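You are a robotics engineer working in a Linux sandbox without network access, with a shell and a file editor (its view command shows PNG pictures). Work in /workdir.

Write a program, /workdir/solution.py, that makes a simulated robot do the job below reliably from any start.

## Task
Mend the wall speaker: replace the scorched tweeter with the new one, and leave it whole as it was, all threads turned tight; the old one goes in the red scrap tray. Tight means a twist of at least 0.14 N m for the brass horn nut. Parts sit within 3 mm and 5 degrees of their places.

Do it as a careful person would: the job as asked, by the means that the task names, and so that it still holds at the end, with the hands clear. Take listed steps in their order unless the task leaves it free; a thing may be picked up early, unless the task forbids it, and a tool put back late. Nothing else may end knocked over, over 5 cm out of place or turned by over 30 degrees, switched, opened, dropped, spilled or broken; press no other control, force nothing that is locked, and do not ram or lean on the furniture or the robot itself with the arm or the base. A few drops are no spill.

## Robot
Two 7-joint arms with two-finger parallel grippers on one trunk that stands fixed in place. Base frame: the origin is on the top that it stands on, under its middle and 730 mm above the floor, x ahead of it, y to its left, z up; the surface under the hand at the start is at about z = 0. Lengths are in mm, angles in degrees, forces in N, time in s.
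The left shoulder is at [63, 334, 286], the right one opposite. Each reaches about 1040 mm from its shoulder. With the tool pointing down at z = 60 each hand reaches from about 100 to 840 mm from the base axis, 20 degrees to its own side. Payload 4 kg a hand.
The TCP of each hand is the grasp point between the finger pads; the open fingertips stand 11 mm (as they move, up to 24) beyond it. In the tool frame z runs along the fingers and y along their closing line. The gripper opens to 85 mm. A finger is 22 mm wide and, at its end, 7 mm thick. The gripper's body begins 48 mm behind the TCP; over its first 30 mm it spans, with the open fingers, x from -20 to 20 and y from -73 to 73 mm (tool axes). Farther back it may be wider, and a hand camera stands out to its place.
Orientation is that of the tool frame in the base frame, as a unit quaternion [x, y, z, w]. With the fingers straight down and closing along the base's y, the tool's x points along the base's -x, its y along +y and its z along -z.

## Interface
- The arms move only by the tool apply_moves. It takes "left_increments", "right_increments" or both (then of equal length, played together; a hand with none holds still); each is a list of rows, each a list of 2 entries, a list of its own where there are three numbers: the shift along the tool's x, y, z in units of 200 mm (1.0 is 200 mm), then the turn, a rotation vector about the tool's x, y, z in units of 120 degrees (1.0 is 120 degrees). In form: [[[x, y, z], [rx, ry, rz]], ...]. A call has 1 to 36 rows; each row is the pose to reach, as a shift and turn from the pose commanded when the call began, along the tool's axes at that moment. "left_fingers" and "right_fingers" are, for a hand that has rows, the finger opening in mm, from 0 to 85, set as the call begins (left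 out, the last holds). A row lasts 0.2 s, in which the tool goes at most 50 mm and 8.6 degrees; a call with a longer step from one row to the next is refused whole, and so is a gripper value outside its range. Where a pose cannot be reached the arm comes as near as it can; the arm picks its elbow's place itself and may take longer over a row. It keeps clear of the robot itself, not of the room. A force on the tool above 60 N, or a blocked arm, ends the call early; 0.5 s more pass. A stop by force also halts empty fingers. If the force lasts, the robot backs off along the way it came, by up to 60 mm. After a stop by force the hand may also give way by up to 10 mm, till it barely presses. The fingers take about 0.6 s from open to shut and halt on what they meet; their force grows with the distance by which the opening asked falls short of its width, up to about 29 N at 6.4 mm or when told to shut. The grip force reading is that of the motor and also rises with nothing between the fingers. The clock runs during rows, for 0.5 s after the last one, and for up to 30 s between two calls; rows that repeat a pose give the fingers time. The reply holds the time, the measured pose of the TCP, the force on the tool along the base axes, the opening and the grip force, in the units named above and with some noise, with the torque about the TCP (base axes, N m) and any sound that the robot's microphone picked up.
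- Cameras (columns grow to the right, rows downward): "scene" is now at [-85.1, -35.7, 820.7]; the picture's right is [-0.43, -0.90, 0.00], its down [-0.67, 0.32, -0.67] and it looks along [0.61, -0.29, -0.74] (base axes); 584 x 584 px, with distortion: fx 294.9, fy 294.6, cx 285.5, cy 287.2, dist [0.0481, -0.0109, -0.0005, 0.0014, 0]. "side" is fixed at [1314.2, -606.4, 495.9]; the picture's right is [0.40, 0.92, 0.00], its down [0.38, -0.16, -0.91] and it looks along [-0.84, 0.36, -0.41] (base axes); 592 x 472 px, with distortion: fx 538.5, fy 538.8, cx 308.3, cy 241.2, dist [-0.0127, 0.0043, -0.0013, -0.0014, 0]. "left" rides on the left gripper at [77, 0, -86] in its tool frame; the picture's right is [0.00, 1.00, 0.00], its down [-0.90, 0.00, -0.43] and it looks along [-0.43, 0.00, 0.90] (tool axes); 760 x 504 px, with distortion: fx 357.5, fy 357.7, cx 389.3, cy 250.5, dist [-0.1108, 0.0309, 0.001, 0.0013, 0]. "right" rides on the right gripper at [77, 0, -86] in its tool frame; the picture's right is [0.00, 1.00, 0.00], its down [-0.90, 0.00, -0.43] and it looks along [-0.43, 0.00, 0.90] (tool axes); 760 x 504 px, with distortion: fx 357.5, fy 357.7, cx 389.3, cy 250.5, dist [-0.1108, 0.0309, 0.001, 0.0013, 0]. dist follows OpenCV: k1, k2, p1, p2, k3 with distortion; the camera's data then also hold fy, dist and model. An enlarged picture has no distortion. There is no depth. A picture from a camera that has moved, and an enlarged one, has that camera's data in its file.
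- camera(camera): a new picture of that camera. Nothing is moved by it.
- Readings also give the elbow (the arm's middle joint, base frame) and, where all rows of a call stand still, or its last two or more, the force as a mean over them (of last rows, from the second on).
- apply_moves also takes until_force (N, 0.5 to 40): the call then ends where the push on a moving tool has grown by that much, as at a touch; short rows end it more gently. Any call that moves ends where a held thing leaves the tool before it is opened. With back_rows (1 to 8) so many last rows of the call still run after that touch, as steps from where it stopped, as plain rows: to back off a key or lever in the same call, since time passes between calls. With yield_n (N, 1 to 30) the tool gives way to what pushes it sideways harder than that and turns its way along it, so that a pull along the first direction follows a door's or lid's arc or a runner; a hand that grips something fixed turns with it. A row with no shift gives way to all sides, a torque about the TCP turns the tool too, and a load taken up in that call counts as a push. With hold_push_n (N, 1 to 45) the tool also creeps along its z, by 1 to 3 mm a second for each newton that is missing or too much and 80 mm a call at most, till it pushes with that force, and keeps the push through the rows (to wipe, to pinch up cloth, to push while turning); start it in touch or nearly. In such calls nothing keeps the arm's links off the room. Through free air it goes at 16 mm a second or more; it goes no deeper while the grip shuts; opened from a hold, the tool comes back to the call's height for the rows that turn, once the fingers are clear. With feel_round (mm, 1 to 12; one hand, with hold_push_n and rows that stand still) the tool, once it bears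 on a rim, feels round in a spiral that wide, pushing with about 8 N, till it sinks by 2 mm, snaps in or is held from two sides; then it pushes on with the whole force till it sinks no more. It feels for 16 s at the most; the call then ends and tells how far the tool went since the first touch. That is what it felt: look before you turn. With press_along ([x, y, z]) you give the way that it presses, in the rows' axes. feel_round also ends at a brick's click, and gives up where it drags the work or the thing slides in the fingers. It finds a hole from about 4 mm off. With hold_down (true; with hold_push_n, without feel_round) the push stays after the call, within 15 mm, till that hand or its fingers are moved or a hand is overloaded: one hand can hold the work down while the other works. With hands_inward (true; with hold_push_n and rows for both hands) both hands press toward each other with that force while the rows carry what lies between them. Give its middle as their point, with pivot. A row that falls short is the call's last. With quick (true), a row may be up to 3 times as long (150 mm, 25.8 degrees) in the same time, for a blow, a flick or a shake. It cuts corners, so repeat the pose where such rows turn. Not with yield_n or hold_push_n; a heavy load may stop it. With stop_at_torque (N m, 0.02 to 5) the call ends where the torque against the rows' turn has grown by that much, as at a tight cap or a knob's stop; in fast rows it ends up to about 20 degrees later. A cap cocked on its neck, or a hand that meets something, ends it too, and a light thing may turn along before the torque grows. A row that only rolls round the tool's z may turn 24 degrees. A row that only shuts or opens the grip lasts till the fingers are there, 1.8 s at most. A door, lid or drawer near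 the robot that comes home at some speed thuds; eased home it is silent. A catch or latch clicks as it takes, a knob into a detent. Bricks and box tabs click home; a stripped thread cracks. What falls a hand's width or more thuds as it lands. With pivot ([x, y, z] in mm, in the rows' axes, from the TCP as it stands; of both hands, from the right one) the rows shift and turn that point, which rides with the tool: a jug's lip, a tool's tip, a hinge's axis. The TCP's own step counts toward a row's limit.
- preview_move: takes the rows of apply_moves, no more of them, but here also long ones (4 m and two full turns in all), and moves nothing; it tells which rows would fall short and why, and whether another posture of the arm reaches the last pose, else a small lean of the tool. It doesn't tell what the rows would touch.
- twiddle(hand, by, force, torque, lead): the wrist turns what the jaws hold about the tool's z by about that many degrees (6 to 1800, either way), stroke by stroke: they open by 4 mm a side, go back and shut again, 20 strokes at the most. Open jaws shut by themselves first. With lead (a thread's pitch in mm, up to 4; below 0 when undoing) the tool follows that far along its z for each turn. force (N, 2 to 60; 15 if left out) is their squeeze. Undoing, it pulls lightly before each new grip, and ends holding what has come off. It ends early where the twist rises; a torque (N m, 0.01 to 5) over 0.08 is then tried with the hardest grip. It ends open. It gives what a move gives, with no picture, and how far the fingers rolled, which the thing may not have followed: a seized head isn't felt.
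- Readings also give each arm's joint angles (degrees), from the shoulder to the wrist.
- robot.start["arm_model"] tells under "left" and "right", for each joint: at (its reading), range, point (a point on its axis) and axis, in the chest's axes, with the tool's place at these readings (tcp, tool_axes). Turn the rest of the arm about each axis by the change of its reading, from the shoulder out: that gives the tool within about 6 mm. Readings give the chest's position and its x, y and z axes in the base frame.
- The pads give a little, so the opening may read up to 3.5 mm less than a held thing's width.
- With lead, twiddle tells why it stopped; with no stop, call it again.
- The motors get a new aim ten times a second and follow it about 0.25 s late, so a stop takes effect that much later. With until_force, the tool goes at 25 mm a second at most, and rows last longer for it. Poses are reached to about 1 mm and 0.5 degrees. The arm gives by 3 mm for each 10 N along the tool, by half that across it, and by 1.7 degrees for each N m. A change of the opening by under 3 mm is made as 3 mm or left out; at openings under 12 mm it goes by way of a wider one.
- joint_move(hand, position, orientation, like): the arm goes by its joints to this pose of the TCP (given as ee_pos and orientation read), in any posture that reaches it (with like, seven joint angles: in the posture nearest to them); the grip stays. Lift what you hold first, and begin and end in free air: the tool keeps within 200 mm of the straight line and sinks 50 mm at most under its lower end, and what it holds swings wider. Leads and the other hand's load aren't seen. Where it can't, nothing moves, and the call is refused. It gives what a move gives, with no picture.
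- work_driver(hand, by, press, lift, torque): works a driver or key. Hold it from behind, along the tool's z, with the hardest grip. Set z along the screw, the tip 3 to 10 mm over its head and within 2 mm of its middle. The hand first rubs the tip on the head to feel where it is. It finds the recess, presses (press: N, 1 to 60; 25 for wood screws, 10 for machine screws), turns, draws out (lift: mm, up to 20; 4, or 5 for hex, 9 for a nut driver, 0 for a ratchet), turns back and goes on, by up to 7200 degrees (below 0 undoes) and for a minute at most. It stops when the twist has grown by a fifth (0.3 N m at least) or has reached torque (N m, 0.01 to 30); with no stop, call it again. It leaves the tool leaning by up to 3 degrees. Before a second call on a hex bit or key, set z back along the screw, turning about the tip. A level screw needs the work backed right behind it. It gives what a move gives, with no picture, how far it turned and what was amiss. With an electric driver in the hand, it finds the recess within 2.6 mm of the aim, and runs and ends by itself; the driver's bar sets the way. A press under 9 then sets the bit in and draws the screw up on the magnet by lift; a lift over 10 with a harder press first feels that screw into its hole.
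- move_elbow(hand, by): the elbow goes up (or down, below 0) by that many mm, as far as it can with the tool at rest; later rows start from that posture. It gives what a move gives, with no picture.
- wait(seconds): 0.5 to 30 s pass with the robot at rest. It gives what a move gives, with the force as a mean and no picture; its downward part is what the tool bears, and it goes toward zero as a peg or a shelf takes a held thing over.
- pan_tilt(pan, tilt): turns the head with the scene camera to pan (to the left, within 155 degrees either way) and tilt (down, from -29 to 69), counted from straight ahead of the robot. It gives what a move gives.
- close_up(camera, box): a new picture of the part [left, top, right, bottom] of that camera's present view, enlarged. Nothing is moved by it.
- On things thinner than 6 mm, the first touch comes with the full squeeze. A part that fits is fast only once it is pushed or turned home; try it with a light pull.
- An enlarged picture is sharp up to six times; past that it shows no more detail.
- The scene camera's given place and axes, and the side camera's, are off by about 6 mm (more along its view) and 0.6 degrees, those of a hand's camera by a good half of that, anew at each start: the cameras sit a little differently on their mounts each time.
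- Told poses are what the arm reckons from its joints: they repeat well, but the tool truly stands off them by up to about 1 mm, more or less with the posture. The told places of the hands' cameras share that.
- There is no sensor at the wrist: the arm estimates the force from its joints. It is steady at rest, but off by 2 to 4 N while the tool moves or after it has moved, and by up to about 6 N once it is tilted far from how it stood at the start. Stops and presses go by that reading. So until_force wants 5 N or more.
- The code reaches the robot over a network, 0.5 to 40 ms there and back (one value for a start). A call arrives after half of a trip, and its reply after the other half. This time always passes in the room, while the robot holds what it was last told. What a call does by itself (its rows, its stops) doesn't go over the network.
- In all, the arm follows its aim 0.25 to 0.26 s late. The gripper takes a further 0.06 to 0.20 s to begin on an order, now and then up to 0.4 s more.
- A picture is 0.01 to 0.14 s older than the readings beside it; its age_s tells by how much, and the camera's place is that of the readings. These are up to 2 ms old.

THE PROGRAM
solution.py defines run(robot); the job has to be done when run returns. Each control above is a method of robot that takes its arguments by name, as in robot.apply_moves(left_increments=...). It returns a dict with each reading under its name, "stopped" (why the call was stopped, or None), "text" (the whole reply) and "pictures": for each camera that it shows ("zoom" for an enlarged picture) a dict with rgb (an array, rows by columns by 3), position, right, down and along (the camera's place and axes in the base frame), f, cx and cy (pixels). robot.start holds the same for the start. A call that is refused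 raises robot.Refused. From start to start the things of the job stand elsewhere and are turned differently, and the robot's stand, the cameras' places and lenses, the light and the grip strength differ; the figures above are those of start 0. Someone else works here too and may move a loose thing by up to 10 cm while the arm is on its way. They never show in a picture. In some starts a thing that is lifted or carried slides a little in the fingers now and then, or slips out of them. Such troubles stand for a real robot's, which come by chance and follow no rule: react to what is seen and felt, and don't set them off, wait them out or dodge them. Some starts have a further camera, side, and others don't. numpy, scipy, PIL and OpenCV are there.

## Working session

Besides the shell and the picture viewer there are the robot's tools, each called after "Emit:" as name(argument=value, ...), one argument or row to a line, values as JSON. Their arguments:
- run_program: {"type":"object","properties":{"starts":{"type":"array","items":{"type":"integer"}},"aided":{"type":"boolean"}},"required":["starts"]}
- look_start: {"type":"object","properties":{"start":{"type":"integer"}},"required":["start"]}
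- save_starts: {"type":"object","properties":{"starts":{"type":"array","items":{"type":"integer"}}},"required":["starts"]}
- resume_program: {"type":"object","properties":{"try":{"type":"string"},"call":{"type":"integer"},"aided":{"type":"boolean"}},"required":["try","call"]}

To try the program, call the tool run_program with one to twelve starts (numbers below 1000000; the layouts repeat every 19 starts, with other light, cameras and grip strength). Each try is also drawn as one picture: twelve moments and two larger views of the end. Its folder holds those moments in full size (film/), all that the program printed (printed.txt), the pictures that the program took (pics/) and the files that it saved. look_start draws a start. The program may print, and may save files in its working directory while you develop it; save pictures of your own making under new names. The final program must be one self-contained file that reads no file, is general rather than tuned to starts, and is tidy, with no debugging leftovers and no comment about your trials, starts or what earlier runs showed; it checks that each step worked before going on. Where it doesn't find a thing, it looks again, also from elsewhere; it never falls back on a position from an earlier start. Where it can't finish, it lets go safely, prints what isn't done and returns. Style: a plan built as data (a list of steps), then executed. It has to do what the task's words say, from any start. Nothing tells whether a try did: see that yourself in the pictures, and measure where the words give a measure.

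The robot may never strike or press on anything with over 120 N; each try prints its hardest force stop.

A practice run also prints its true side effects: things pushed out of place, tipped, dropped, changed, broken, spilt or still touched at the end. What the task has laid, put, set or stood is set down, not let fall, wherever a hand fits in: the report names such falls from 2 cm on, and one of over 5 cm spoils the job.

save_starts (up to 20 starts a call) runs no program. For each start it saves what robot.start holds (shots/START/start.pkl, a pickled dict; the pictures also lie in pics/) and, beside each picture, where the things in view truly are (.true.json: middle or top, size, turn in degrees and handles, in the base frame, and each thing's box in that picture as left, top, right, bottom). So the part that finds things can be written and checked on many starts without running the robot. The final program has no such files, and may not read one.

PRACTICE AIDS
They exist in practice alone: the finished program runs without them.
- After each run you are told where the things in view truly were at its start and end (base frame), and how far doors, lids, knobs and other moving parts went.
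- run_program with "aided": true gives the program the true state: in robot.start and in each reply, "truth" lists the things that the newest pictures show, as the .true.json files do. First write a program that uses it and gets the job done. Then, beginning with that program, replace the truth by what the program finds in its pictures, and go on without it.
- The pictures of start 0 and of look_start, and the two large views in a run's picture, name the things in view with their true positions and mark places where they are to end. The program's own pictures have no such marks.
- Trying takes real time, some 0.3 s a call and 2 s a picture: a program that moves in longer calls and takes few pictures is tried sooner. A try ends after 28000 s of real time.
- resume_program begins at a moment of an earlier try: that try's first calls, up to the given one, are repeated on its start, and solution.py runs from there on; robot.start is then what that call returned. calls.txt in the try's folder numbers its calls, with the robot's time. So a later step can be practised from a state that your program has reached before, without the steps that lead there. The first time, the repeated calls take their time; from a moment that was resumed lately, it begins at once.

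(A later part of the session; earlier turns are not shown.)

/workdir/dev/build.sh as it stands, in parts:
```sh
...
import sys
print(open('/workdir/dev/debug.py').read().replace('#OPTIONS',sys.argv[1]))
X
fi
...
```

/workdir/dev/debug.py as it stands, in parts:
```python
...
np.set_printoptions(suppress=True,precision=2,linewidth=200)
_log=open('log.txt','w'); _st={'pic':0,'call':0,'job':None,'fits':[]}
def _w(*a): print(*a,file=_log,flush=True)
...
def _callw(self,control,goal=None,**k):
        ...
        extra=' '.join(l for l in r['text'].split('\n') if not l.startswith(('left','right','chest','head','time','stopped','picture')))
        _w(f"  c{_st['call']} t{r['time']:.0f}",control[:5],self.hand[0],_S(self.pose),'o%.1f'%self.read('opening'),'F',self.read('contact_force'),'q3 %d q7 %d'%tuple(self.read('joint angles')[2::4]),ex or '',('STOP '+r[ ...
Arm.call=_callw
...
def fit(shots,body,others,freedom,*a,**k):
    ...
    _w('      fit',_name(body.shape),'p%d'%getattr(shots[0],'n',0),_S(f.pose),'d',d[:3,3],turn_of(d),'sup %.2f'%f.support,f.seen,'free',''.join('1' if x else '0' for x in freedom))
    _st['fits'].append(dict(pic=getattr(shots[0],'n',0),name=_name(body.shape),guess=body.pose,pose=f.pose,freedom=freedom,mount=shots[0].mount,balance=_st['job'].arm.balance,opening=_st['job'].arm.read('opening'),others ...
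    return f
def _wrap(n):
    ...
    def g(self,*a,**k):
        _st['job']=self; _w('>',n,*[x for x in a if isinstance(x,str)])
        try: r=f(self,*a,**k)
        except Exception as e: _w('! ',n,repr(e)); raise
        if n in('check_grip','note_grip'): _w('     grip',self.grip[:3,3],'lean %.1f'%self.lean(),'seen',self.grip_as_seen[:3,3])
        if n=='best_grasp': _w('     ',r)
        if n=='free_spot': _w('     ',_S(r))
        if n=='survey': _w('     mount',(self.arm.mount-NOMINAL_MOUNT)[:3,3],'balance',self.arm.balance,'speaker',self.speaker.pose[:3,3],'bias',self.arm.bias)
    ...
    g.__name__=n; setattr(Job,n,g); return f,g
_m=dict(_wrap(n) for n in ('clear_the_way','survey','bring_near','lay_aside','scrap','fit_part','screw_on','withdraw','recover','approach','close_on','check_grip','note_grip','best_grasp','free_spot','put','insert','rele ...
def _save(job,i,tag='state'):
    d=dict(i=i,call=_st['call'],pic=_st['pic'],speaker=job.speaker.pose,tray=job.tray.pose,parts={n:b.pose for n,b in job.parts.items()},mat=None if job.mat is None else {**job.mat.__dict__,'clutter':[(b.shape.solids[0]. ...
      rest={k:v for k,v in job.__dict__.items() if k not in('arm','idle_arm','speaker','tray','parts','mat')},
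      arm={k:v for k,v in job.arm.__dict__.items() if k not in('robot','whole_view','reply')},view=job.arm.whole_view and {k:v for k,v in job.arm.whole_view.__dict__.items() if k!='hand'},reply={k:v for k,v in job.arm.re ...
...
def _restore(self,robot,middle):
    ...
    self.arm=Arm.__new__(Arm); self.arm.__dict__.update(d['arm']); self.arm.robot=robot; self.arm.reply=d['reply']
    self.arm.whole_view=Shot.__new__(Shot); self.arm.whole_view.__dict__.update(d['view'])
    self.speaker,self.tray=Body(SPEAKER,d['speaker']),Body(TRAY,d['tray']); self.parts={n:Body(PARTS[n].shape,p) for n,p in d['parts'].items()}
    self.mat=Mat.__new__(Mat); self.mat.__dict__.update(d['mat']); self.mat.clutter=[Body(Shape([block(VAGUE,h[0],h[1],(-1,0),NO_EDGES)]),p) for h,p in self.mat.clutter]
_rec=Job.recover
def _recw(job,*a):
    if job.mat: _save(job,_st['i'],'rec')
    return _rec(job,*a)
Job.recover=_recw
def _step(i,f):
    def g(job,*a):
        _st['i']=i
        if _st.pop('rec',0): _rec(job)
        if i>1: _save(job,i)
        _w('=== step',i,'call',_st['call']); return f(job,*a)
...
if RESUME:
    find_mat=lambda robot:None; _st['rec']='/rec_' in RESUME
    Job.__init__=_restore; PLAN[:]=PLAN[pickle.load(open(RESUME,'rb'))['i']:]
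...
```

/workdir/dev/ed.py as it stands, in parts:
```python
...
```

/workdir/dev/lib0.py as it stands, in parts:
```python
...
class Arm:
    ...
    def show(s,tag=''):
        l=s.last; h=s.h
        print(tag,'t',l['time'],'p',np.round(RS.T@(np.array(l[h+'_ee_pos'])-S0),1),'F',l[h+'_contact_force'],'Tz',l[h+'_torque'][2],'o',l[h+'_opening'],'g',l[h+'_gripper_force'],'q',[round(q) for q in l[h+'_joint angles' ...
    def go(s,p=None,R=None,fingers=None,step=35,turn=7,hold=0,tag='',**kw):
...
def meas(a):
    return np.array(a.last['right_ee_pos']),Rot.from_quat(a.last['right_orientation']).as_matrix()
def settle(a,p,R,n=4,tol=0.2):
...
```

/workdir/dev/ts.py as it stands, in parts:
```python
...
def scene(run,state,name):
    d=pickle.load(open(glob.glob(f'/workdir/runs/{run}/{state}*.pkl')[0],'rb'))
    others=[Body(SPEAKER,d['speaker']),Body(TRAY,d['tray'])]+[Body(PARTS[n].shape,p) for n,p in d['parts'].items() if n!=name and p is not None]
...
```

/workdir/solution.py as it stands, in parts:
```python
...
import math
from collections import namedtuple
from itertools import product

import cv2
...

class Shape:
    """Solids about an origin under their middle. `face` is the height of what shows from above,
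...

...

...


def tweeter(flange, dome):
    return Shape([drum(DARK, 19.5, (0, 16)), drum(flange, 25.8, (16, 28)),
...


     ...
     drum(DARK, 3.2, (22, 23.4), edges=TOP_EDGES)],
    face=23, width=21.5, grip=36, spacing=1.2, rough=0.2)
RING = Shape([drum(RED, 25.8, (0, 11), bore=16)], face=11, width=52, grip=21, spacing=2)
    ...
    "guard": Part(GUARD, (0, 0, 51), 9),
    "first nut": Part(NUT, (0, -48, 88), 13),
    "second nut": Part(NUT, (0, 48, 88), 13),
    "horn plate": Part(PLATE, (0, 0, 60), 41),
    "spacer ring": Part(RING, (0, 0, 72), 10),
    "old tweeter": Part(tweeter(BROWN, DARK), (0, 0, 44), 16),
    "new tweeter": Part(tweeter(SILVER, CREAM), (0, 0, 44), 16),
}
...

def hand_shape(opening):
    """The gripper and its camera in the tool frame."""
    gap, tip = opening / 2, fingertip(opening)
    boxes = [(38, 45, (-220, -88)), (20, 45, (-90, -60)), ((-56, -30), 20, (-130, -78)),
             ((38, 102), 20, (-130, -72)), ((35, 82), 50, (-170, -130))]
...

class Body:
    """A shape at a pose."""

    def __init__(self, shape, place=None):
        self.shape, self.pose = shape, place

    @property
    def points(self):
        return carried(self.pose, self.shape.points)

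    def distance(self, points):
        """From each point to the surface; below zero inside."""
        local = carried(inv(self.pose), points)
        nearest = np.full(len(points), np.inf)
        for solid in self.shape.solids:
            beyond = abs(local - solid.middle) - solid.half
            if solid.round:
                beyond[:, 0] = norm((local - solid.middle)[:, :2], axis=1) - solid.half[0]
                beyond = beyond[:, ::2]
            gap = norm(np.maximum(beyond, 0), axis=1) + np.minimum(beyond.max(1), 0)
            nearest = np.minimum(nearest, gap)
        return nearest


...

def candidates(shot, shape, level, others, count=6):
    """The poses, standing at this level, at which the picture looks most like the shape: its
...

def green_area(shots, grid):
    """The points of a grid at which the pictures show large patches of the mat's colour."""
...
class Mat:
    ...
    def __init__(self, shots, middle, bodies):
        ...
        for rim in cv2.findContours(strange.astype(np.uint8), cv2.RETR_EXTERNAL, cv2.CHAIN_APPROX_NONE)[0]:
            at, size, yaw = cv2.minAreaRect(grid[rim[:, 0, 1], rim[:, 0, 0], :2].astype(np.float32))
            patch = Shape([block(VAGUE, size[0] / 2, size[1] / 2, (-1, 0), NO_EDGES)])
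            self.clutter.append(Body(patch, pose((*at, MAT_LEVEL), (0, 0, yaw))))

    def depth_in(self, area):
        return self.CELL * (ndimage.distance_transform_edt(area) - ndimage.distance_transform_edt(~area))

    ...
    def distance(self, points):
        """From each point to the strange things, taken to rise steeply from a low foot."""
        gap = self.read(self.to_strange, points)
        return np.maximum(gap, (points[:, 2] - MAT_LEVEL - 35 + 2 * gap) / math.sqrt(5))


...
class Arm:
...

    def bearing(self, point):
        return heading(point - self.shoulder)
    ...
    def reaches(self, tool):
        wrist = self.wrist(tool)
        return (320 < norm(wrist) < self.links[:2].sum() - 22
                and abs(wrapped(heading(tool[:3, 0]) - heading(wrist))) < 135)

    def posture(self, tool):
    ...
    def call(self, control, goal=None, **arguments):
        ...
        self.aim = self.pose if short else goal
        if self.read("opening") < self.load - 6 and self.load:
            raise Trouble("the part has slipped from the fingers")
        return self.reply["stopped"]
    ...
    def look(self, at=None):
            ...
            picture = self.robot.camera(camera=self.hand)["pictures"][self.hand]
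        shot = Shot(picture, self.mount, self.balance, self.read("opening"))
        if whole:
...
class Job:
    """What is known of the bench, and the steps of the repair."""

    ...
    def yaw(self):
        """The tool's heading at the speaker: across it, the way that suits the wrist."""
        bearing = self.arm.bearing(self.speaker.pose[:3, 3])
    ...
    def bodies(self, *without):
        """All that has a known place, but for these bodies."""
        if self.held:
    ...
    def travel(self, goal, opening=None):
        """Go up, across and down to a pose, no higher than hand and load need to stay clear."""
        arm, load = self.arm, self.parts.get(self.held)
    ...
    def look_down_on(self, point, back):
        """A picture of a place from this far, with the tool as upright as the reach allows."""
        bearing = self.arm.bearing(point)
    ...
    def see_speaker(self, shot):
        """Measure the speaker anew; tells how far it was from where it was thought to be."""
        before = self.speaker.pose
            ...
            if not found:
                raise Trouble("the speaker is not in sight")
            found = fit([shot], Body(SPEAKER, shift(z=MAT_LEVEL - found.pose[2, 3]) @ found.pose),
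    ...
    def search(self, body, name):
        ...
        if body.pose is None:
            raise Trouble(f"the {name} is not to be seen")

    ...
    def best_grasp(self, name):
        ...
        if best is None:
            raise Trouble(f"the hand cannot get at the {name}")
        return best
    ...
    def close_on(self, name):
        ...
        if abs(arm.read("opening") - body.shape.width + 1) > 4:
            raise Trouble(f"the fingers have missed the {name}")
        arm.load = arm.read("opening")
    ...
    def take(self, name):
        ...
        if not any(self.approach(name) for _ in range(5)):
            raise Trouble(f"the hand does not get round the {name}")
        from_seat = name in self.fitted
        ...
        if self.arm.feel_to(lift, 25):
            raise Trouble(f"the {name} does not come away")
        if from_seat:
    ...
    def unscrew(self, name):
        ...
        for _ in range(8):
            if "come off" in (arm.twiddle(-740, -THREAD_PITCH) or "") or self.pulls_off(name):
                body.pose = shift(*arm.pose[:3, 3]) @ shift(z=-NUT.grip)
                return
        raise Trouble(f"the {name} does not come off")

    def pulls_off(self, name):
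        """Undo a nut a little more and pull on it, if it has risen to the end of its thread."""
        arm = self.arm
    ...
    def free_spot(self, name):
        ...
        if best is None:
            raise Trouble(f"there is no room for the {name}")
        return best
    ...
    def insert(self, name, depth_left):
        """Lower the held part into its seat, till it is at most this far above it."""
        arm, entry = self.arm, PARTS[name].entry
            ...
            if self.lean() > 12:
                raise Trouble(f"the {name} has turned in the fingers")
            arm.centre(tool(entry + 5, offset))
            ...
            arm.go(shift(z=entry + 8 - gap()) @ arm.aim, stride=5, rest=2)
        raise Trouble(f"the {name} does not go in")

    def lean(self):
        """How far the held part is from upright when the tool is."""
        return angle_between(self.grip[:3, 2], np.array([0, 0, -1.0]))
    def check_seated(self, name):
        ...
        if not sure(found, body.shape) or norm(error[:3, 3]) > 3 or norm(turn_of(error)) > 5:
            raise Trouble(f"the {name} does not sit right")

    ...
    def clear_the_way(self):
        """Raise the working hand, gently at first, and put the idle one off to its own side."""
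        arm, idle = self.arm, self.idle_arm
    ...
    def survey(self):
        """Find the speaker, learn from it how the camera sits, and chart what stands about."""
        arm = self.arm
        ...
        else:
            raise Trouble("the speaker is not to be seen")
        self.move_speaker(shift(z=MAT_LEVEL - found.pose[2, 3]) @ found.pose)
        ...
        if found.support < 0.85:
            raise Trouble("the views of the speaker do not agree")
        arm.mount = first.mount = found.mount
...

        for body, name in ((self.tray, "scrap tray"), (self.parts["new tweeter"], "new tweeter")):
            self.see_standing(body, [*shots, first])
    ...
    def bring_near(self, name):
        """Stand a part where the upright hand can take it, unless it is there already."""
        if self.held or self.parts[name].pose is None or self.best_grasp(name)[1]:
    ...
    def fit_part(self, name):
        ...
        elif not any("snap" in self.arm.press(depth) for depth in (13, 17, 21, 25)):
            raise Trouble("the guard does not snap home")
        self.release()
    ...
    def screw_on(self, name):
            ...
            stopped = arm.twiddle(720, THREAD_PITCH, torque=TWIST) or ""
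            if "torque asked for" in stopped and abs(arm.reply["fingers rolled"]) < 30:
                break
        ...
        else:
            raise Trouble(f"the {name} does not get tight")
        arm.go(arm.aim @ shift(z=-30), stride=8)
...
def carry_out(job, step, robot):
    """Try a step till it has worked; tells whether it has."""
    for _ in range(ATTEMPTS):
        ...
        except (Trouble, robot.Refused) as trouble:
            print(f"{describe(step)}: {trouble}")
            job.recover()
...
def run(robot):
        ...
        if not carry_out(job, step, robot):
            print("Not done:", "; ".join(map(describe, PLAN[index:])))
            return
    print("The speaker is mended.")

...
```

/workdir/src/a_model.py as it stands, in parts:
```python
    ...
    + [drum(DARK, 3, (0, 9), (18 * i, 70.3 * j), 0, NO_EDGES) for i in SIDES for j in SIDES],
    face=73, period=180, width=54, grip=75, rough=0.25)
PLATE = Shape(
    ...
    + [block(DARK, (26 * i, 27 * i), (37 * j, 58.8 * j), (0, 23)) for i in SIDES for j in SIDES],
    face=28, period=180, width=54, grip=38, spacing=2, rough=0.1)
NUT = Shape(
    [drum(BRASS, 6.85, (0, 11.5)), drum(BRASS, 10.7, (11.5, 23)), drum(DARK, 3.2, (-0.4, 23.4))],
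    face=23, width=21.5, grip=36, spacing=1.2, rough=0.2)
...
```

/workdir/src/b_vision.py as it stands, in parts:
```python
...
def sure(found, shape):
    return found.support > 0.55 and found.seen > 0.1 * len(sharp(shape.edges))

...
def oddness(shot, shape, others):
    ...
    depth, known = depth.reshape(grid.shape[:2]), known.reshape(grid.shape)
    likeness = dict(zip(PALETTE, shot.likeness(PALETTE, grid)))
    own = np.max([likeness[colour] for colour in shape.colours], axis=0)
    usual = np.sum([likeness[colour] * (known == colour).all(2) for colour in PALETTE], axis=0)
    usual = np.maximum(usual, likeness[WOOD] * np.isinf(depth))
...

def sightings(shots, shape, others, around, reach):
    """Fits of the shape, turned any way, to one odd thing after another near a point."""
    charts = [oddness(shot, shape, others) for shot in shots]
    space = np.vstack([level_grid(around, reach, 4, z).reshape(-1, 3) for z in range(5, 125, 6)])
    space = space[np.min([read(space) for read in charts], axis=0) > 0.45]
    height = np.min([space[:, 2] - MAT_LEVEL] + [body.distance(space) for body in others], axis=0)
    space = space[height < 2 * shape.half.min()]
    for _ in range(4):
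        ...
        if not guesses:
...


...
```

```bash
cd /workdir && python - <<'X'
exec(open('dev/ed.py').read())
# ---------------- model
sub(M,'from collections import namedtuple\n','from collections import namedtuple\nfrom functools import lru_cache\n')
s=open(M).read()
a=s.index('class Shape:'); b=s.index('def tweeter(')
s=s[:a]+'''# A place to hold a part by: its frame, the width between the pads, how far the TCP stays back
# from it, how far below it the fingertips may go and the headings that the tool may have.
Pinch = namedtuple("Pinch", "frame width back limit yaws")


class Shape:
    """Solids about an origin under their middle. `face` is the height of what shows from above,
    `period` the turn after which the shape looks the same (0 if it is round), `width` its size
    between the fingers and `grip` the height of the TCP in the usual pinch; `pinches` are further
    ones. The true edges may be off those of the model by `rough`. `rests` are the poses in which
    it can lie: upright, on either side and upside down."""

    def __init__(self, solids, face=0, period=0, width=0, grip=0, pinches=(), spacing=3, rough=0.0):
        self.solids, self.face, self.period = solids, face, period
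        self.width, self.grip, self.rough = width, grip, rough
        self.pinches = [Pinch(shift(z=face - 6), width, grip - face + 6, face - 7.5, (-90,)), *pinches]
        self.points = np.vstack([sharp(outline(s._replace(edges=ALL_EDGES), 8)) for s in solids])
        traced = [outline(s, spacing) for s in solids if s.edges != NO_EDGES]
        self.edges = np.vstack(traced) if traced else None
        self.radius = norm(self.points[:, :2], axis=1).max()
        self.middle = (self.points.min(0) + self.points.max(0)) / 2
        self.half = self.points.max(0) - self.middle
        bulk = max(solid.half.prod() for solid in solids)
        self.colours = {solid.colour for solid in solids if solid.half.prod() > bulk / 4}
        rolls = [spin(y=roll) if period else spin(x=roll) for roll in (0, 90, -90, 180)]
        self.rests = [shift(*-carried(roll, self.middle)[:2], -carried(roll, self.points)[:, 2].min()) @ roll
                      for roll in rolls]

    def column(self, rest):
        """Points that fill the space through which the shape is lowered into this rest."""
        plan = carried(rest, self.points)[:, :2]
        radius = norm(plan, axis=1).max()
        spans = [np.linspace(-side, side, 2 + int(side / 7)) for side in abs(plan).max(0)]
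        points = np.stack(np.meshgrid(*spans, np.arange(0, 91, 15)), axis=-1).reshape(-1, 3)
        points[:, :2] *= radius / np.maximum(norm(points[:, :2], axis=1), radius)[:, None]
        return points


'''+s[b:]
open(M,'w').write(s)
sub(M,"face=73, period=180, width=54, grip=75, rough=0.25)","""face=73, period=180, width=54, grip=75, rough=0.25,
    pinches=[Pinch(shift(0, 70, 25), 9, 17, 23, (0, 180))])""")
sub(M,"face=28, period=180, width=54, grip=38, spacing=2, rough=0.1)","""face=28, period=180, width=54, grip=38, spacing=2, rough=0.1,
    pinches=[Pinch(shift(z=34), 51, 15.5, 4.5, (0, 45, -45, -90)), Pinch(shift(0, 48, 8), 22, 16, 7, (0, 180))])""")
sub(M,"(-0.4, 23.4)","(0, 23.4)")
sub(M,"face=23, width=21.5, grip=36, spacing=1.2, rough=0.2)","""face=23, width=21.5, grip=36, spacing=1.2, rough=0.2,
    pinches=[Pinch(shift(z=11.5) @ spin(x=90), 23, 16, 9, (0, 180))])""")
sub(M,'''def hand_shape(opening):
    """The gripper and its camera in the tool frame."""
    gap, tip = opening / 2, fingertip(opening)
    boxes = [(38, 45, (-220, -88)),''','''def lowest_tip(tool, opening):
    """The height of the lowest corner of the fingertips."""
    return carried(tool, (0, 0, fingertip(opening)))[2] - abs(tool[2, :2]) @ (11, opening / 2 + 7)


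def raised(tool, opening, level):
    """The tool's pose, raised till the fingertips clear this level."""
    return shift(z=max(0, level - lowest_tip(tool, opening))) @ tool


def holding(pinch, yaw, tilt):
    """The tool's pose in the frame of the part that it pinches; tilted, it goes a little deeper."""
    back = min(pinch.back, max(pinch.back - abs(tilt) / 7, fingertip(pinch.width) - 7))
    return pinch.frame @ raised(aimed((0, 0, 0), yaw, tilt, back), pinch.width, -pinch.limit)


def handy(tool):
    """Whether the hand can work on the bench like this: fingers down, camera off the ground."""
    return -0.63 < tool[2, 0] < 0.85 and abs(tool[2, 1]) < 0.45 and tool[2, 2] < -0.5


@lru_cache(maxsize=None)
def hand_shape(opening):
    """The gripper, its camera and the wrist in the tool frame."""
    gap, tip = opening / 2, fingertip(opening)
    boxes = [(38, 45, (-330, -88)),''')
sub(M,'''        nearest = np.full(len(points), np.inf)
        for solid in self.shape.solids:
            beyond = abs(local - solid.middle) - solid.half
            if solid.round:
                beyond[:, 0] = norm((local - solid.middle)[:, :2], axis=1) - solid.half[0]
                beyond = beyond[:, ::2]
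            gap = norm(np.maximum(beyond, 0), axis=1) + np.minimum(beyond.max(1), 0)
            nearest = np.minimum(nearest, gap)
        return nearest
''','''        nearest = norm(np.maximum(abs(local - self.shape.middle) - self.shape.half, 0), axis=1)
        close = nearest < 30
        if close.any():
            nearest[close] = np.min([gap_to(solid, local[close]) for solid in self.shape.solids], axis=0)
        return nearest


def gap_to(solid, points):
    beyond = abs(points - solid.middle) - solid.half
    if solid.round:
        beyond = np.column_stack([norm((points - solid.middle)[:, :2], axis=1) - solid.half[0], beyond[:, 2]])
    return norm(np.maximum(beyond, 0), axis=1) + np.minimum(beyond.max(1), 0)
''')
sub(M,'''    """A shape at a pose."""

    def __init__(self, shape, place=None):
        self.shape, self.pose = shape, place
''','''    """A shape at a pose. Where that is not known, `last` tells where it was."""

    def __init__(self, shape, place=None):
        self.shape, self.pose, self.last = shape, place, None

    def lose(self):
        if self.pose is not None:
            self.last, self.pose = self.middle, None

    @property
    def upright(self):
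        return angle_between(self.pose[:3, 2], UP) < 5
''')
sub(M,'''        """From each point to the surface; below zero inside."""''','''        """From each point to the surface, or roughly so if that is far; below zero inside."""''')
# ---------------- vision
sub(V,"found.seen > 0.1 * len(sharp(shape.edges))","found.seen > min(45, 0.1 * len(sharp(shape.edges)))")
sub(V,'''    likeness = dict(zip(PALETTE, shot.likeness(PALETTE, grid)))
''','''    likeness = dict(zip(PALETTE, shot.likeness(PALETTE, grid)))
    likeness[GREY] = np.maximum(likeness[GREY], likeness[DARK])
''')
s=open(V).read()
a=s.index('def sightings'); b=s.index('def green_area')
s=s[:a]+'''def sightings(shots, shape, others, around, reach):
    """For one odd thing after another near a point, fits of the shape to it, turned any way."""
    charts = [oddness(shot, shape, others) for shot in shots]
    space = np.vstack([level_grid(around, reach, 4, z).reshape(-1, 3) for z in range(5, 150, 6)])
    space = space[np.min([read(space) for read in charts], axis=0) > 0.45]
    height = np.min([space[:, 2] - MAT_LEVEL] + [body.distance(space) for body in others], axis=0)
    space = space[height < 2 * shape.half.min()]
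    for _ in range(4):
        guesses = settle(shape, charts, space) if len(space) else []
        if not guesses:
            return
        yield [fit(shots, Body(shape, guess), others, ANY_WAY) for guess in guesses]
        space = space[Body(shape, guesses[0]).distance(space) > 12]


'''+s[b:]
open(V,'w').write(s)
sub(V,'''def candidates(''','''def best_of(fits):
    return max(fits, key=lambda found: found.seen * found.support, default=None)


def candidates(''')
sub(V,'''            at, size, yaw = cv2.minAreaRect(grid[rim[:, 0, 1], rim[:, 0, 0], :2].astype(np.float32))
            patch = Shape([block(VAGUE, size[0] / 2, size[1] / 2, (-1, 0), NO_EDGES)])
            self.clutter.append(Body(patch, pose((*at, MAT_LEVEL), (0, 0, yaw))))
''','''            at, size, yaw = cv2.minAreaRect(grid[rim[:, 0, 1], rim[:, 0, 0], :2].astype(np.float32))
            away = heading(at - middle[:2]) - 90
            yaw = away + wrapped(yaw + 90 * (size[1] > size[0]) - away, 180)
            patch = Shape([block(VAGUE, max(size) / 2, min(size) / 2, (-1, 0), NO_EDGES)])
            self.clutter.append(Body(patch, pose((*at, MAT_LEVEL), (0, 0, yaw))))
''')
sub(V,'''        """From each point to the strange things, taken to rise steeply from a low foot."""
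        gap = self.read(self.to_strange, points)
        return np.maximum(gap, (points[:, 2] - MAT_LEVEL - 35 + 2 * gap) / math.sqrt(5))
''','''        """From each point to the strange things, taken to lean back steeply from a low foot."""
        nearest = np.full(len(points), np.inf)
        for patch in self.clutter:
            local = carried(inv(patch.pose), points)
            beside = (abs(local) - patch.shape.half)[:, :2].max(1)
            above = (local[:, 2] - 35 - 1.5 * np.maximum(local[:, 1] + patch.shape.half[1], 0)) / 1.8
            nearest = np.minimum(nearest, np.maximum(beside, above))
        return np.maximum(nearest, self.read(self.to_strange, points))
''')
# ---------------- arm
sub(A,'''        wrist = self.wrist(tool)
        return (320 < norm(wrist) < self.links[:2].sum() - 22
                and abs(wrapped(heading(tool[:3, 0]) - heading(wrist))) < 135)
''','''        if not 320 < norm(self.wrist(tool)) < self.links[:2].sum() - 22:
            return False
        base, shoulder, _, elbow, _, _, roll = self.posture(tool)
        forearm = (spin(z=base) @ spin(y=shoulder + elbow))[:3, 2]
        return abs(roll) < 135 and angle_between(forearm, tool[:3, 2]) < 110
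''')
sub(A,'''        if self.read("opening") < self.load - 6 and self.load:
''','''        if self.load and (self.read("opening") < self.load - 6 or "left the tool" in (self.reply["stopped"] or "")):
''')
sub(A,'Shot(picture, self.mount, self.balance, self.read("opening"))','Shot(picture, self.mount, self.balance, self.opening)')
sub(A,'''    def bearing(''','''    @property
    def opening(self):
        return round(self.read("opening"))

    def bearing(''')
X
cat > src/d_job.py <<'X'
# ------------------------------------------------------------------------------------------ job

THREAD_PITCH = 1.0
THREAD_LENGTH = 6.5
TWIST = 0.25
# Room under a carried part, in case it slides in the fingers.
SLACK = 10
# Where to aim beside the measured place when a part does not go in at once.
OFFSETS = [(0, 0), (0, 0)] + [(r * math.cos(a), r * math.sin(a))
                              for r, a0 in ((1.2, 0), (2.2, np.pi / 4))
                              for a in a0 + np.pi / 2 * np.array([1, 3, 0, 2])]
# Places in the speaker's frame from which the hand camera covers the bench.
OUTLOOKS = [(x, y, 0) for y in (-70, 60) for x in (180, -50, -260)]

# `hold` is the tool's pose in the part's frame, `opening` that of the fingers as they come.
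Grasp = namedtuple("Grasp", "pinch hold opening")


class Job:
    """What is known of the bench, and the steps of the repair."""

    def __init__(self, robot, middle):
        self.middle = middle
        hands = ("right", "left") if middle[1] < 0 else ("left", "right")
        self.arm, self.idle_arm = (Arm(robot, hand) for hand in hands)
        self.speaker, self.tray, self.mat = Body(SPEAKER), Body(TRAY), None
        self.parts = {name: Body(part.shape) for name, part in PARTS.items()}
        self.fitted = set(PARTS) - {"new tweeter"}
        self.held = self.pinch = self.grip = self.grip_as_seen = self.offsets = None

    # What is where

    @property
    def yaw(self):
        """The tool's heading at the speaker: across it, the way that suits the wrist."""
        bearing = self.arm.bearing(self.speaker.pose[:3, 3])
        return bearing + wrapped(heading(self.speaker.pose[:3, 1]) - bearing, 180)

    def seat(self, name):
        return pose(carried(self.speaker.pose, PARTS[name].seat), (0, 0, self.yaw + 90))

    def over_seat(self, name, within):
        """Whether a part is in its seat or on its way in, this near to the seat's axis."""
        error = (self.parts[name].pose - self.seat(name))[:3, 3]
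        return norm(error[:2]) < within and -5 < error[2] < PARTS[name].entry + within

    def move_speaker(self, place):
        self.speaker.pose = place
        for name in self.fitted:
            self.parts[name].pose = self.seat(name)

    def bodies(self, *without):
        """All that has a known place, but for these bodies."""
        if self.held:
            self.parts[self.held].pose = self.arm.pose @ self.grip
        return [body for body in (self.speaker, self.tray, *self.parts.values())
                if body.pose is not None and body not in without]

    def backdrop(self, body):
        return self.bodies(body) + (self.mat.clutter if self.mat else [])

    def gaps(self, points, *without):
        """How far each point stays from all that stands on the bench but these bodies."""
        things = self.bodies(*without) + [self.mat] * bool(self.mat)
        return np.min([np.full(len(points), np.inf)] + [thing.distance(points) for thing in things], axis=0)

    def room_for_hand(self, tool, opening, body):
        """How clear the hand stays as it comes to a body at this pose or leaves it."""
        way = [tool @ shift(z=-back) for back in (0, 25, 50, 110)] + [shift(z=40) @ tool]
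        if not all(map(self.arm.reaches, way)):
            return -np.inf
        hand = hand_shape(opening).points
        room = self.gaps(carried(tool, hand), body).min()
        if room > 0:
            room = min(room, self.gaps(np.vstack([carried(step, hand) for step in way[1:]]), body).min())
        return room

    # Moving about

    def travel(self, goal, opening=None):
        """Go up, across and down to a pose, no higher than hand and load need to stay clear."""
        arm, load = self.arm, self.parts.get(self.held)
        points = hand_shape(max(arm.opening, opening or 0)).points
        if load:
            cargo = carried(self.grip, load.shape.points)
            points = np.vstack([points, cargo, cargo - SLACK * arm.aim[2, :3]])

        def clear(start, end):
            count = 3 + int(norm((end - start)[:3, 3]) / 12 + norm(turn_of(inv(start) @ end)) / 8)
            clouds = (carried(between(start, end, share), points) for share in np.linspace(0, 1, count))
            return all(cloud[:, 2].min() > MAT_LEVEL and self.gaps(cloud, load).min() > 10 for cloud in clouds)

        turn = norm(turn_of(inv(arm.aim) @ goal))
        by_joints = not load and (turn > 70 or abs(arm.read("joint angles")[2]) > 35)
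        for level in range(210 if by_joints else 0 if load else 120, 420, 10):
            way = [shift(z=max(0, level - end[2, 3])) @ end for end in (arm.aim, goal)]
            if load and turn > 100:
                halfway = (way[0] + way[1])[:3, 3] / 2
                way.insert(1, aimed(halfway, arm.bearing(halfway)))
            if all(map(clear, way, way[1:])):
                break
        stride = 20 if load else 35
        if way[0][2, 3] > arm.aim[2, 3]:
            arm.go(way[0], stride=stride, rest=1)
        for end in way[1:]:
            if by_joints:
                arm.swing(end)
            elif not np.allclose(end, goal):
                arm.go(end, stride=stride, rest=1)
        arm.go(goal, stride=stride, rest=2, opening=opening)

    def look_down_on(self, point, back, at=None):
        """A picture of a place from this far, with the tool as upright as the reach allows."""
        bearing = self.arm.bearing(point)
        yaw = bearing if self.speaker.pose is None else self.yaw
        hand, load = hand_shape(85).points, self.parts.get(self.held)
        for more, tilt in product((0, 60, 120), (0, *range(5, 61, 5), -15, -30)):
            view = aimed(point, bearing if tilt else yaw, tilt, back + more)
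            if self.arm.reaches(view) and self.gaps(carried(view, hand), load).min() > 20:
                self.travel(view, None if load else 85)
                break
        return self.arm.look(at)

    def look_from_both_sides(self, point, back, at=None):
        aside = 70 * spin(z=self.yaw)[:3, 1]
        return [self.look_down_on(point + side * aside, back, at) for side in SIDES]

    # Seeing things

    def see_speaker(self, shot):
        """Measure the speaker anew; tells how far it was from where it was thought to be."""
        before = self.speaker.pose
        found = fit([shot], self.speaker, self.bodies(self.speaker), ON_MAT)
        if not sure(found, SPEAKER) or found.support < 0.75:
            found = self.find_speaker(shot)
            if not found:
                raise Trouble("the speaker is not in sight")
            found = fit([shot], Body(SPEAKER, shift(z=MAT_LEVEL - found.pose[2, 3]) @ found.pose),
                        [], ON_MAT)
        self.move_speaker(found.pose)
        return norm((found.pose - before)[:3, 3])

    def find_speaker(self, shot):
        fits = []
        for guess in candidates(shot, SPEAKER, MAT_LEVEL, []):
            stack = [Body(PARTS[name].shape, guess @ shift(*PARTS[name].seat)) for name in self.fitted]
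            fits.append(fit([shot], Body(SPEAKER, guess), stack, (30, 30, 15, 0, 0, 15)))
        return best_of(found for found in fits if sure(found, SPEAKER) and found.support > 0.8)

    def see_again(self, body, shot):
        """Measure a loose body anew, and tell how far it has moved. If it is gone from its place,
        look for it standing elsewhere in the picture, and failing that forget its place."""
        before = body.middle
        found = fit([shot], body, self.bodies(body), ON_MAT)
        if sure(found, body.shape) or not body.upright and found.support > 0.3:
            body.pose = found.pose
            return norm(body.middle - before)
        body.lose()
        self.find_standing(body, [shot])
        return np.inf

    def find_standing(self, body, shots):
        """Look for a body upright on the mat, in one picture after another."""
        others = self.bodies(body)
        for shot in shots:
            fits = [fit([shot], Body(body.shape, guess), others, ON_MAT)
                    for guess in candidates(shot, body.shape, MAT_LEVEL, others)]
            found = best_of(found for found in fits if sure(found, body.shape))
            if found:
                body.pose = found.pose
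                return True
        return False

    def look_about_for(self, body, name):
        views = (self.look_down_on(place, 320) for place in carried(self.speaker.pose, OUTLOOKS))
        if not self.find_standing(body, views):
            raise Trouble(f"the {name} is not to be seen")

    def search(self, name):
        """Find a part that may lie anywhere and any way up, beginning where it last was."""
        body = self.parts[name]
        shape, others = body.shape, self.backdrop(body)

        def likeliest(fits):
            def sunk(points):
                return (points[:, 2] < MAT_LEVEL * (self.mat.inside(points) > 10) - 4).any()
            return best_of(found for found in fits
                           if found.support > 0.35 and not sunk(carried(found.pose, shape.points)))

        def seated(shots):
            return [fit(shots, Body(shape, self.seat(name) @ shift(z=height)), others, ANY_WAY)
                    for height in (0, PARTS[name].entry)]

        for place in (body.last * (1, 1, 0), *carried(self.speaker.pose, OUTLOOKS)):
            shots = self.look_from_both_sides(place, 250)
            at_seat = [found for found in seated(shots) if sure(found, shape)]
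            for fits in chain([at_seat], sightings(shots, shape, others, place, 260)):
                rough = likeliest(fits)
                if not rough:
                    continue
                glimpse = Body(shape, rough.pose)
                close = self.look_from_both_sides(glimpse.middle, 110 + shape.radius, glimpse.points)
                fits = next(sightings(close, shape, others, glimpse.middle, shape.radius + 20), [])
                found = likeliest([*fits, fit(close, glimpse, others, ANY_WAY)])
                if found and sure(found, shape):
                    return self.settle_at(name, found.pose, close)
        raise Trouble(f"the {name} is not to be seen")

    def settle_at(self, name, place, shots):
        """Note where a part was found; exactly so if that is its seat or upright on the mat."""
        body = self.parts[name]
        body.pose = place @ RING.rests[3] if body.shape is RING and place[2, 2] < 0 else place
        if body.is_at(self.seat(name), 2.5, 4):
            self.fitted.add(name)
            body.pose = self.seat(name)
        elif body.upright and abs(body.pose[2, 3] - MAT_LEVEL) < 3:
            body.pose = pose((*body.middle[:2], MAT_LEVEL), (0, 0, heading(body.pose[:3, 0])))
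            body.pose = fit(shots, body, self.backdrop(body), ON_MAT).pose

    def fit_in_fingers(self, shot, grip):
        """The held part's pose in the tool frame, or None; it may have slid and swung."""
        body = self.parts[self.held]
        others, pivot, fits = self.backdrop(body), shift(z=10), []
        for swing, slide in product((0, 12, -12, 30, -30), (0, 7, 14)):
            guess = Body(body.shape, shift(z=-slide) @ shot.tool @ pivot @ spin(y=swing) @ inv(pivot) @ grip)
            found = fit([shot], guess, others, IN_FINGERS, (14, 9, 5, 3, 2, 2), shot.tool)
            if sure(found, body.shape) and guess.is_at(found.pose, 12, 15):
                fits.append(found)
                if found.support > 0.8 or swing == slide == 0 and guess.is_at(found.pose, 1, 4):
                    break
        return inv(shot.tool) @ best_of(fits).pose if fits else None

    def offsets_in_fingers(self, shot):
        body = self.parts[self.held]
        return edge_offsets(shot, Body(body.shape, shot.tool @ self.grip_as_seen), self.backdrop(body))

    def check_grip(self):
        """See whether the held part has slid in the fingers, and allow for it. False if it has,
        and cannot be made out."""
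        shot = self.arm.look(carried(self.arm.pose @ self.grip, self.parts[self.held].shape.points))
        unmoved = abs(self.offsets_in_fingers(shot) - self.offsets) < 0.7
        if unmoved.sum() <= 0.3 * np.isfinite(self.offsets).sum():
            seen = self.fit_in_fingers(shot, self.grip_as_seen)
            if seen is None:
                return False
            self.grip, self.grip_as_seen = self.grip @ inv(self.grip_as_seen) @ seen, seen
            self.offsets = self.offsets_in_fingers(shot)
        return True

    # Taking and putting

    def plain_grasp(self, body):
        """The upright tool round a standing body, as near its heading at the speaker as may be."""
        turn = wrapped(heading(body.pose[:3, 0]) - 90 - self.yaw, 180) if body.shape.period else 0
        return aimed(carried(body.pose, (0, 0, body.shape.grip)), self.yaw + turn)

    def ways_to_grasp(self, body):
        """Each way to take a loose body: its cost, the body's pose among its like ones, and the
        grasp. Those are cheap that need little tilt and let the body be put down upright."""
        shape, level = body.shape, body.points[:, 2].min() + 1.5
        start = 0
        if not shape.period:
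            axis = body.pose[:3, 2]
            across = np.cross(axis, UP) if abs(axis[2]) < 0.97 else spin(z=self.yaw)[:3, 1]
            start = heading(across @ body.pose[:3, :3])
        poses = [body.pose @ spin(z=start + turn) for turn in range(0, 360, shape.period or 15)]
        for pinch, tilt in product(shape.pinches, range(-180, 180, 5)):
            for hold in (holding(pinch, yaw, tilt) for yaw in pinch.yaws):
                puts = [toll + 0.1 * angle_between(-(rest @ hold)[:3, 2], UP)
                        for toll, rest in zip((0, 18, 18, 36), shape.rests) if handy(rest @ hold)]
                for place in poses if puts else ():
                    if handy(place @ hold):
                        tool = raised(place @ hold, pinch.width, level)
                        cost = (min(puts) + 0.1 * angle_between(-tool[:3, 2], UP) + 10 * abs(tool[2, 1])
                                + 0.03 * abs(wrapped(heading(tool[:3, 0]) - self.yaw))
                                + 6 * (pinch is not shape.pinches[0]))
                        for spare in (24, 12, 7):
                            yield (cost + 0.2 * (24 - spare), place,
                                   Grasp(pinch, inv(place) @ tool, round(pinch.width + spare)))

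    def best_grasp(self, name):
        """The grasp with the most room for its cost."""
        body = self.parts[name]
        shape = body.shape
        if name in self.fitted:
            return Grasp(shape.pinches[0], holding(shape.pinches[0], -90, 0), round(shape.width + 15))
        best, most = None, -np.inf
        for cost, place, grasp in sorted(self.ways_to_grasp(body), key=lambda way: way[0]):
            if 14 - cost < most:
                break
            tool = place @ grasp.hold
            room = min(14, self.room_for_hand(tool, grasp.opening, body))
            if room > 0.5 and room - cost > most and all(
                    body.distance(carried(tool, hand_shape(opening).points)).min() > 0.5
                    for opening in (grasp.opening, grasp.pinch.width + 4)):
                best, most = (place, grasp), room - cost
        if best is None:
            raise Trouble(f"the hand cannot get at the {name}")
        body.pose = best[0]
        return best[1]

    def approach(self, name):
        """Bring the open fingers round a part, looking on the way. Returns the grasp, or None if
        the part has moved."""
        arm, body = self.arm, self.parts[name]

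        def moved():
            return self.see_speaker(arm.look()) if name in self.fitted else self.see_again(body, arm.look())

        def tool(back):
            return body.pose @ grasp.hold @ shift(z=-back)

        if body.pose is None:
            self.search(name)
        grasp = self.best_grasp(name)
        self.travel(tool(100), grasp.opening)
        if moved() > 12:
            return None
        arm.go(tool(32), rest=2)
        if moved() <= 3:
            arm.centre(tool(30))
            if not arm.feel_to(tool(0), 6) and moved() <= 2:
                return grasp
        arm.go(arm.aim @ shift(z=-40), stride=10)
        return None

    def close_on(self, name, pinch):
        """Shut the fingers on a part that still rests, and measure how it sits in them."""
        arm, body = self.arm, self.parts[name]
        arm.fingers(0)
        if abs(arm.read("opening") - pinch.width + 1) > 4:
            raise Trouble(f"the fingers have missed the {name}")
        arm.load = arm.read("opening")
        grip = inv(arm.pose) @ body.pose
        self.held, self.pinch, self.grip = name, pinch, shift(y=-(grip @ pinch.frame)[1, 3]) @ grip
        self.fitted.discard(name)
        others = self.backdrop(body)
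        shot = arm.look(body.points)
        found = fit([shot], body, others, (3, 3, 0, 0, 0, 1), (8, 5, 3, 2, 2))
        if sure(found, body.shape):
            self.grip = inv(shot.tool) @ found.pose
        seen = self.fit_in_fingers(shot, self.grip)
        self.grip_as_seen = self.grip if seen is None else seen
        self.offsets = self.offsets_in_fingers(shot)

    def take(self, name):
        if self.held == name:
            return
        arm, body = self.arm, self.parts[name]
        grasp = next(filter(None, (self.approach(name) for _ in range(4))), None)
        if grasp is None:
            raise Trouble(f"the hand does not get round the {name}")
        lift = PARTS[name].entry + 8 if self.over_seat(name, 30) else 12
        threaded = body.shape is NUT and body.upright and self.over_seat(name, 3)
        if threaded:
            self.unscrew(name)
            body.pose = pose(arm.pose[:3, 3] - NUT.grip * UP, (0, 0, heading(arm.pose[:3, 0]) + 90))
        self.close_on(name, grasp.pinch)
        if arm.feel_to(shift(z=lift) @ arm.aim, 25):
            raise Trouble(f"the {name} does not come away")
        if threaded:
            arm.go(aimed(arm.aim[:3, 3], self.yaw))

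    def unscrew(self, name):
        for _ in range(8):
            if "come off" in (self.arm.twiddle(-740, -THREAD_PITCH) or "") or self.pulls_off(name):
                return
        raise Trouble(f"the {name} does not come off")

    def pulls_off(self, name):
        """Undo a nut a little more and pull on it, if it has risen to the end of its thread."""
        arm = self.arm
        start = aimed(arm.pose[:3, 3], self.yaw)
        if start[2, 3] < self.seat(name)[2, 3] + NUT.grip + THREAD_LENGTH / 3:
            return False
        arm.go(start, rest=2)
        arm.fingers(0)
        arm.go(shift(z=0.5) @ start @ spin(z=-50))
        if not arm.feel_to(shift(z=7) @ arm.aim, 8):
            return True
        arm.fingers(NUT.width + 10)
        arm.go(start, rest=2)
        return False

    def free_spot(self, name):
        """A pose on the mat for the held part, as near to upright as the grip allows."""
        body = self.parts[name]
        for rest in body.shape.rests:
            tool = rest @ inv(self.grip)
            if handy(tool) and lowest_tip(tool, self.pinch.width) > -4:
                spot = self.spot_for(body, rest)
                if spot is not None:
                    return spot
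        raise Trouble(f"there is no room for the {name}")

    def spot_for(self, body, rest):
        """Where to put the held body in this rest: a big one far out and a small one close by,
        well inside the mat, with room for the hand now and when it comes again, and out of the
        hand's way to the other parts. A body that is not upright is next taken aslant."""
        shape, upright = body.shape, rest is body.shape.rests[0]
        column, opening = shape.column(rest), round(self.pinch.width + 14)
        hands = [Body(hand_shape(round(other.shape.width + 14)), self.plain_grasp(other))
                 for other in self.bodies(body, self.speaker, self.tray)]

        def rooms(place, turn):
            base = pose(place, (0, 0, self.yaw + 90 + turn))
            spot, space = base @ rest, carried(base, column)
            yield self.mat.inside(space).min()
            yield self.gaps(space, body).min()
            yield min(hand.distance(carried(spot, shape.points)).min() for hand in hands)
            now = spot @ inv(self.grip)
            if upright:
                yield self.room_for_hand(self.plain_grasp(Body(shape, spot)), round(shape.width + 14), body)
            for tilt in () if upright else (55, -35):
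                again = aimed((spot @ self.pinch.frame)[:3, 3], heading(now[:3, 0]), tilt, self.pinch.back)
                yield self.room_for_hand(again, opening, body)
            yield self.room_for_hand(now, opening, body)

        usual = upright and shape.period and self.pinch is shape.pinches[0] and self.lean() < 20
        turns = (0,) if usual else sorted(range(-180, 180, 30), key=abs)
        places = level_grid(self.speaker.pose[:3, 3], 400, 7 if upright else 20, MAT_LEVEL).reshape(-1, 3)
        places = places[self.mat.inside(places) > (40 if upright else 60)]
        places = places[self.gaps(places, body) > min(shape.width / 2 + 10, 29)]
        places = places[np.argsort(norm(places - body.pose[:3, 3], axis=1))]
        places, enough = (places[::-1], 8) if shape.radius > 50 else (places, 14)
        best, most = None, 2
        for place in places:
            for turn in turns:
                room, passed = enough, 0
                for passed, gap in enumerate(rooms(place, turn)):
                    room = min(room, gap)
                    if room <= most:
                        break
                else:
                    best, most = pose(place, (0, 0, self.yaw + 90 + turn)) @ rest, room
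                if most == enough:
                    return best
                if upright and not shape.period and passed < 4:
                    break
        return best

    def let_go(self):
        """Open the fingers if they press on something, and draw the hand back."""
        arm = self.arm
        self.bodies()
        self.held, arm.load = None, 0
        if arm.read("gripper_force") > 3:
            arm.fingers(arm.opening + 14)
        arm.go(arm.aim @ shift(z=-30), stride=8)
        arm.go(arm.aim @ shift(z=-45), rest=2)

    def put(self, spot):
        """Set the held part down at a pose, and look how it has come to lie."""
        arm, name = self.arm, self.held
        body = self.parts[name]
        self.travel(shift(z=SLACK + 12) @ spot @ inv(self.grip))
        if self.check_grip():
            arm.go(shift(z=SLACK + 5) @ spot @ inv(self.grip), stride=10)
        if not arm.feel_to(shift(z=-15) @ spot @ inv(self.grip)):
            raise Trouble(f"the {name} meets nothing to rest on")
        self.let_go()
        body.pose = spot
        if not body.upright or self.see_again(body, arm.look()) > 15:
            body.lose()
            self.search(name)

    def insert(self, name, depth_left):
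        """Lower the held part into its seat, till it is at most this far above it."""
        arm, entry = self.arm, PARTS[name].entry

        def tool(height, offset):
            return self.seat(name) @ shift(*offset, height) @ inv(self.grip)

        def gap():
            return (arm.pose @ self.grip - self.seat(name))[2, 3]

        self.travel(tool(entry + SLACK + 12, (0, 0)))
        for offset in OFFSETS:
            self.see_speaker(arm.look())
            if not self.check_grip() or self.lean() > 12:
                raise Trouble(f"the {name} has turned in the fingers")
            arm.centre(tool(entry + 5, offset))
            arm.feel_to(tool(-4, offset))
            if gap() > depth_left + 3:
                self.check_grip()
            if gap() < depth_left + 3:
                return
            arm.go(shift(z=entry + 8 - gap()) @ arm.aim, stride=5, rest=2)
        raise Trouble(f"the {name} does not go in")

    def lean(self):
        """How far the held part is from upright when the tool is."""
        return angle_between(self.grip[:3, 2], -UP)

    def check_seated(self, name):
        """Look whether a part sits in its seat; if in doubt, look from both sides."""
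        body = self.parts[name]
        self.fitted.add(name)
        shot = self.arm.look()
        self.see_speaker(shot)
        found = fit([shot], body, self.bodies(body), (3, 0.3, 10, 10, 10, 5), axes=body.pose)
        if not sure(found, body.shape) or not body.is_at(found.pose, 2.5, 5):
            self.forget(name)
            self.search(name)
            if name not in self.fitted:
                raise Trouble(f"the {name} does not sit right")

    def forget(self, name):
        self.fitted.discard(name)
        self.parts[name].lose()

    # The steps

    def clear_the_way(self):
        """Raise the working hand, gently at first, and put the idle one off to its own side."""
        arm, idle = self.arm, self.idle_arm
        arm.move(shift(z=45) @ arm.aim, stride=4, yield_n=3)
        arm.move(shift(z=max(0, 410 - arm.pose[2, 3])) @ arm.pose)
        aside = idle.shoulder * (1, 0.7, 1) + (370, 0, 80)
        idle.move(frame(aside, idle.aim[:3, :3]), until_force=15)

    def survey(self):
        """Find the speaker, learn from it how the camera sits, and chart what stands about."""
        arm = self.arm
        for body in self.bodies():
            body.lose()
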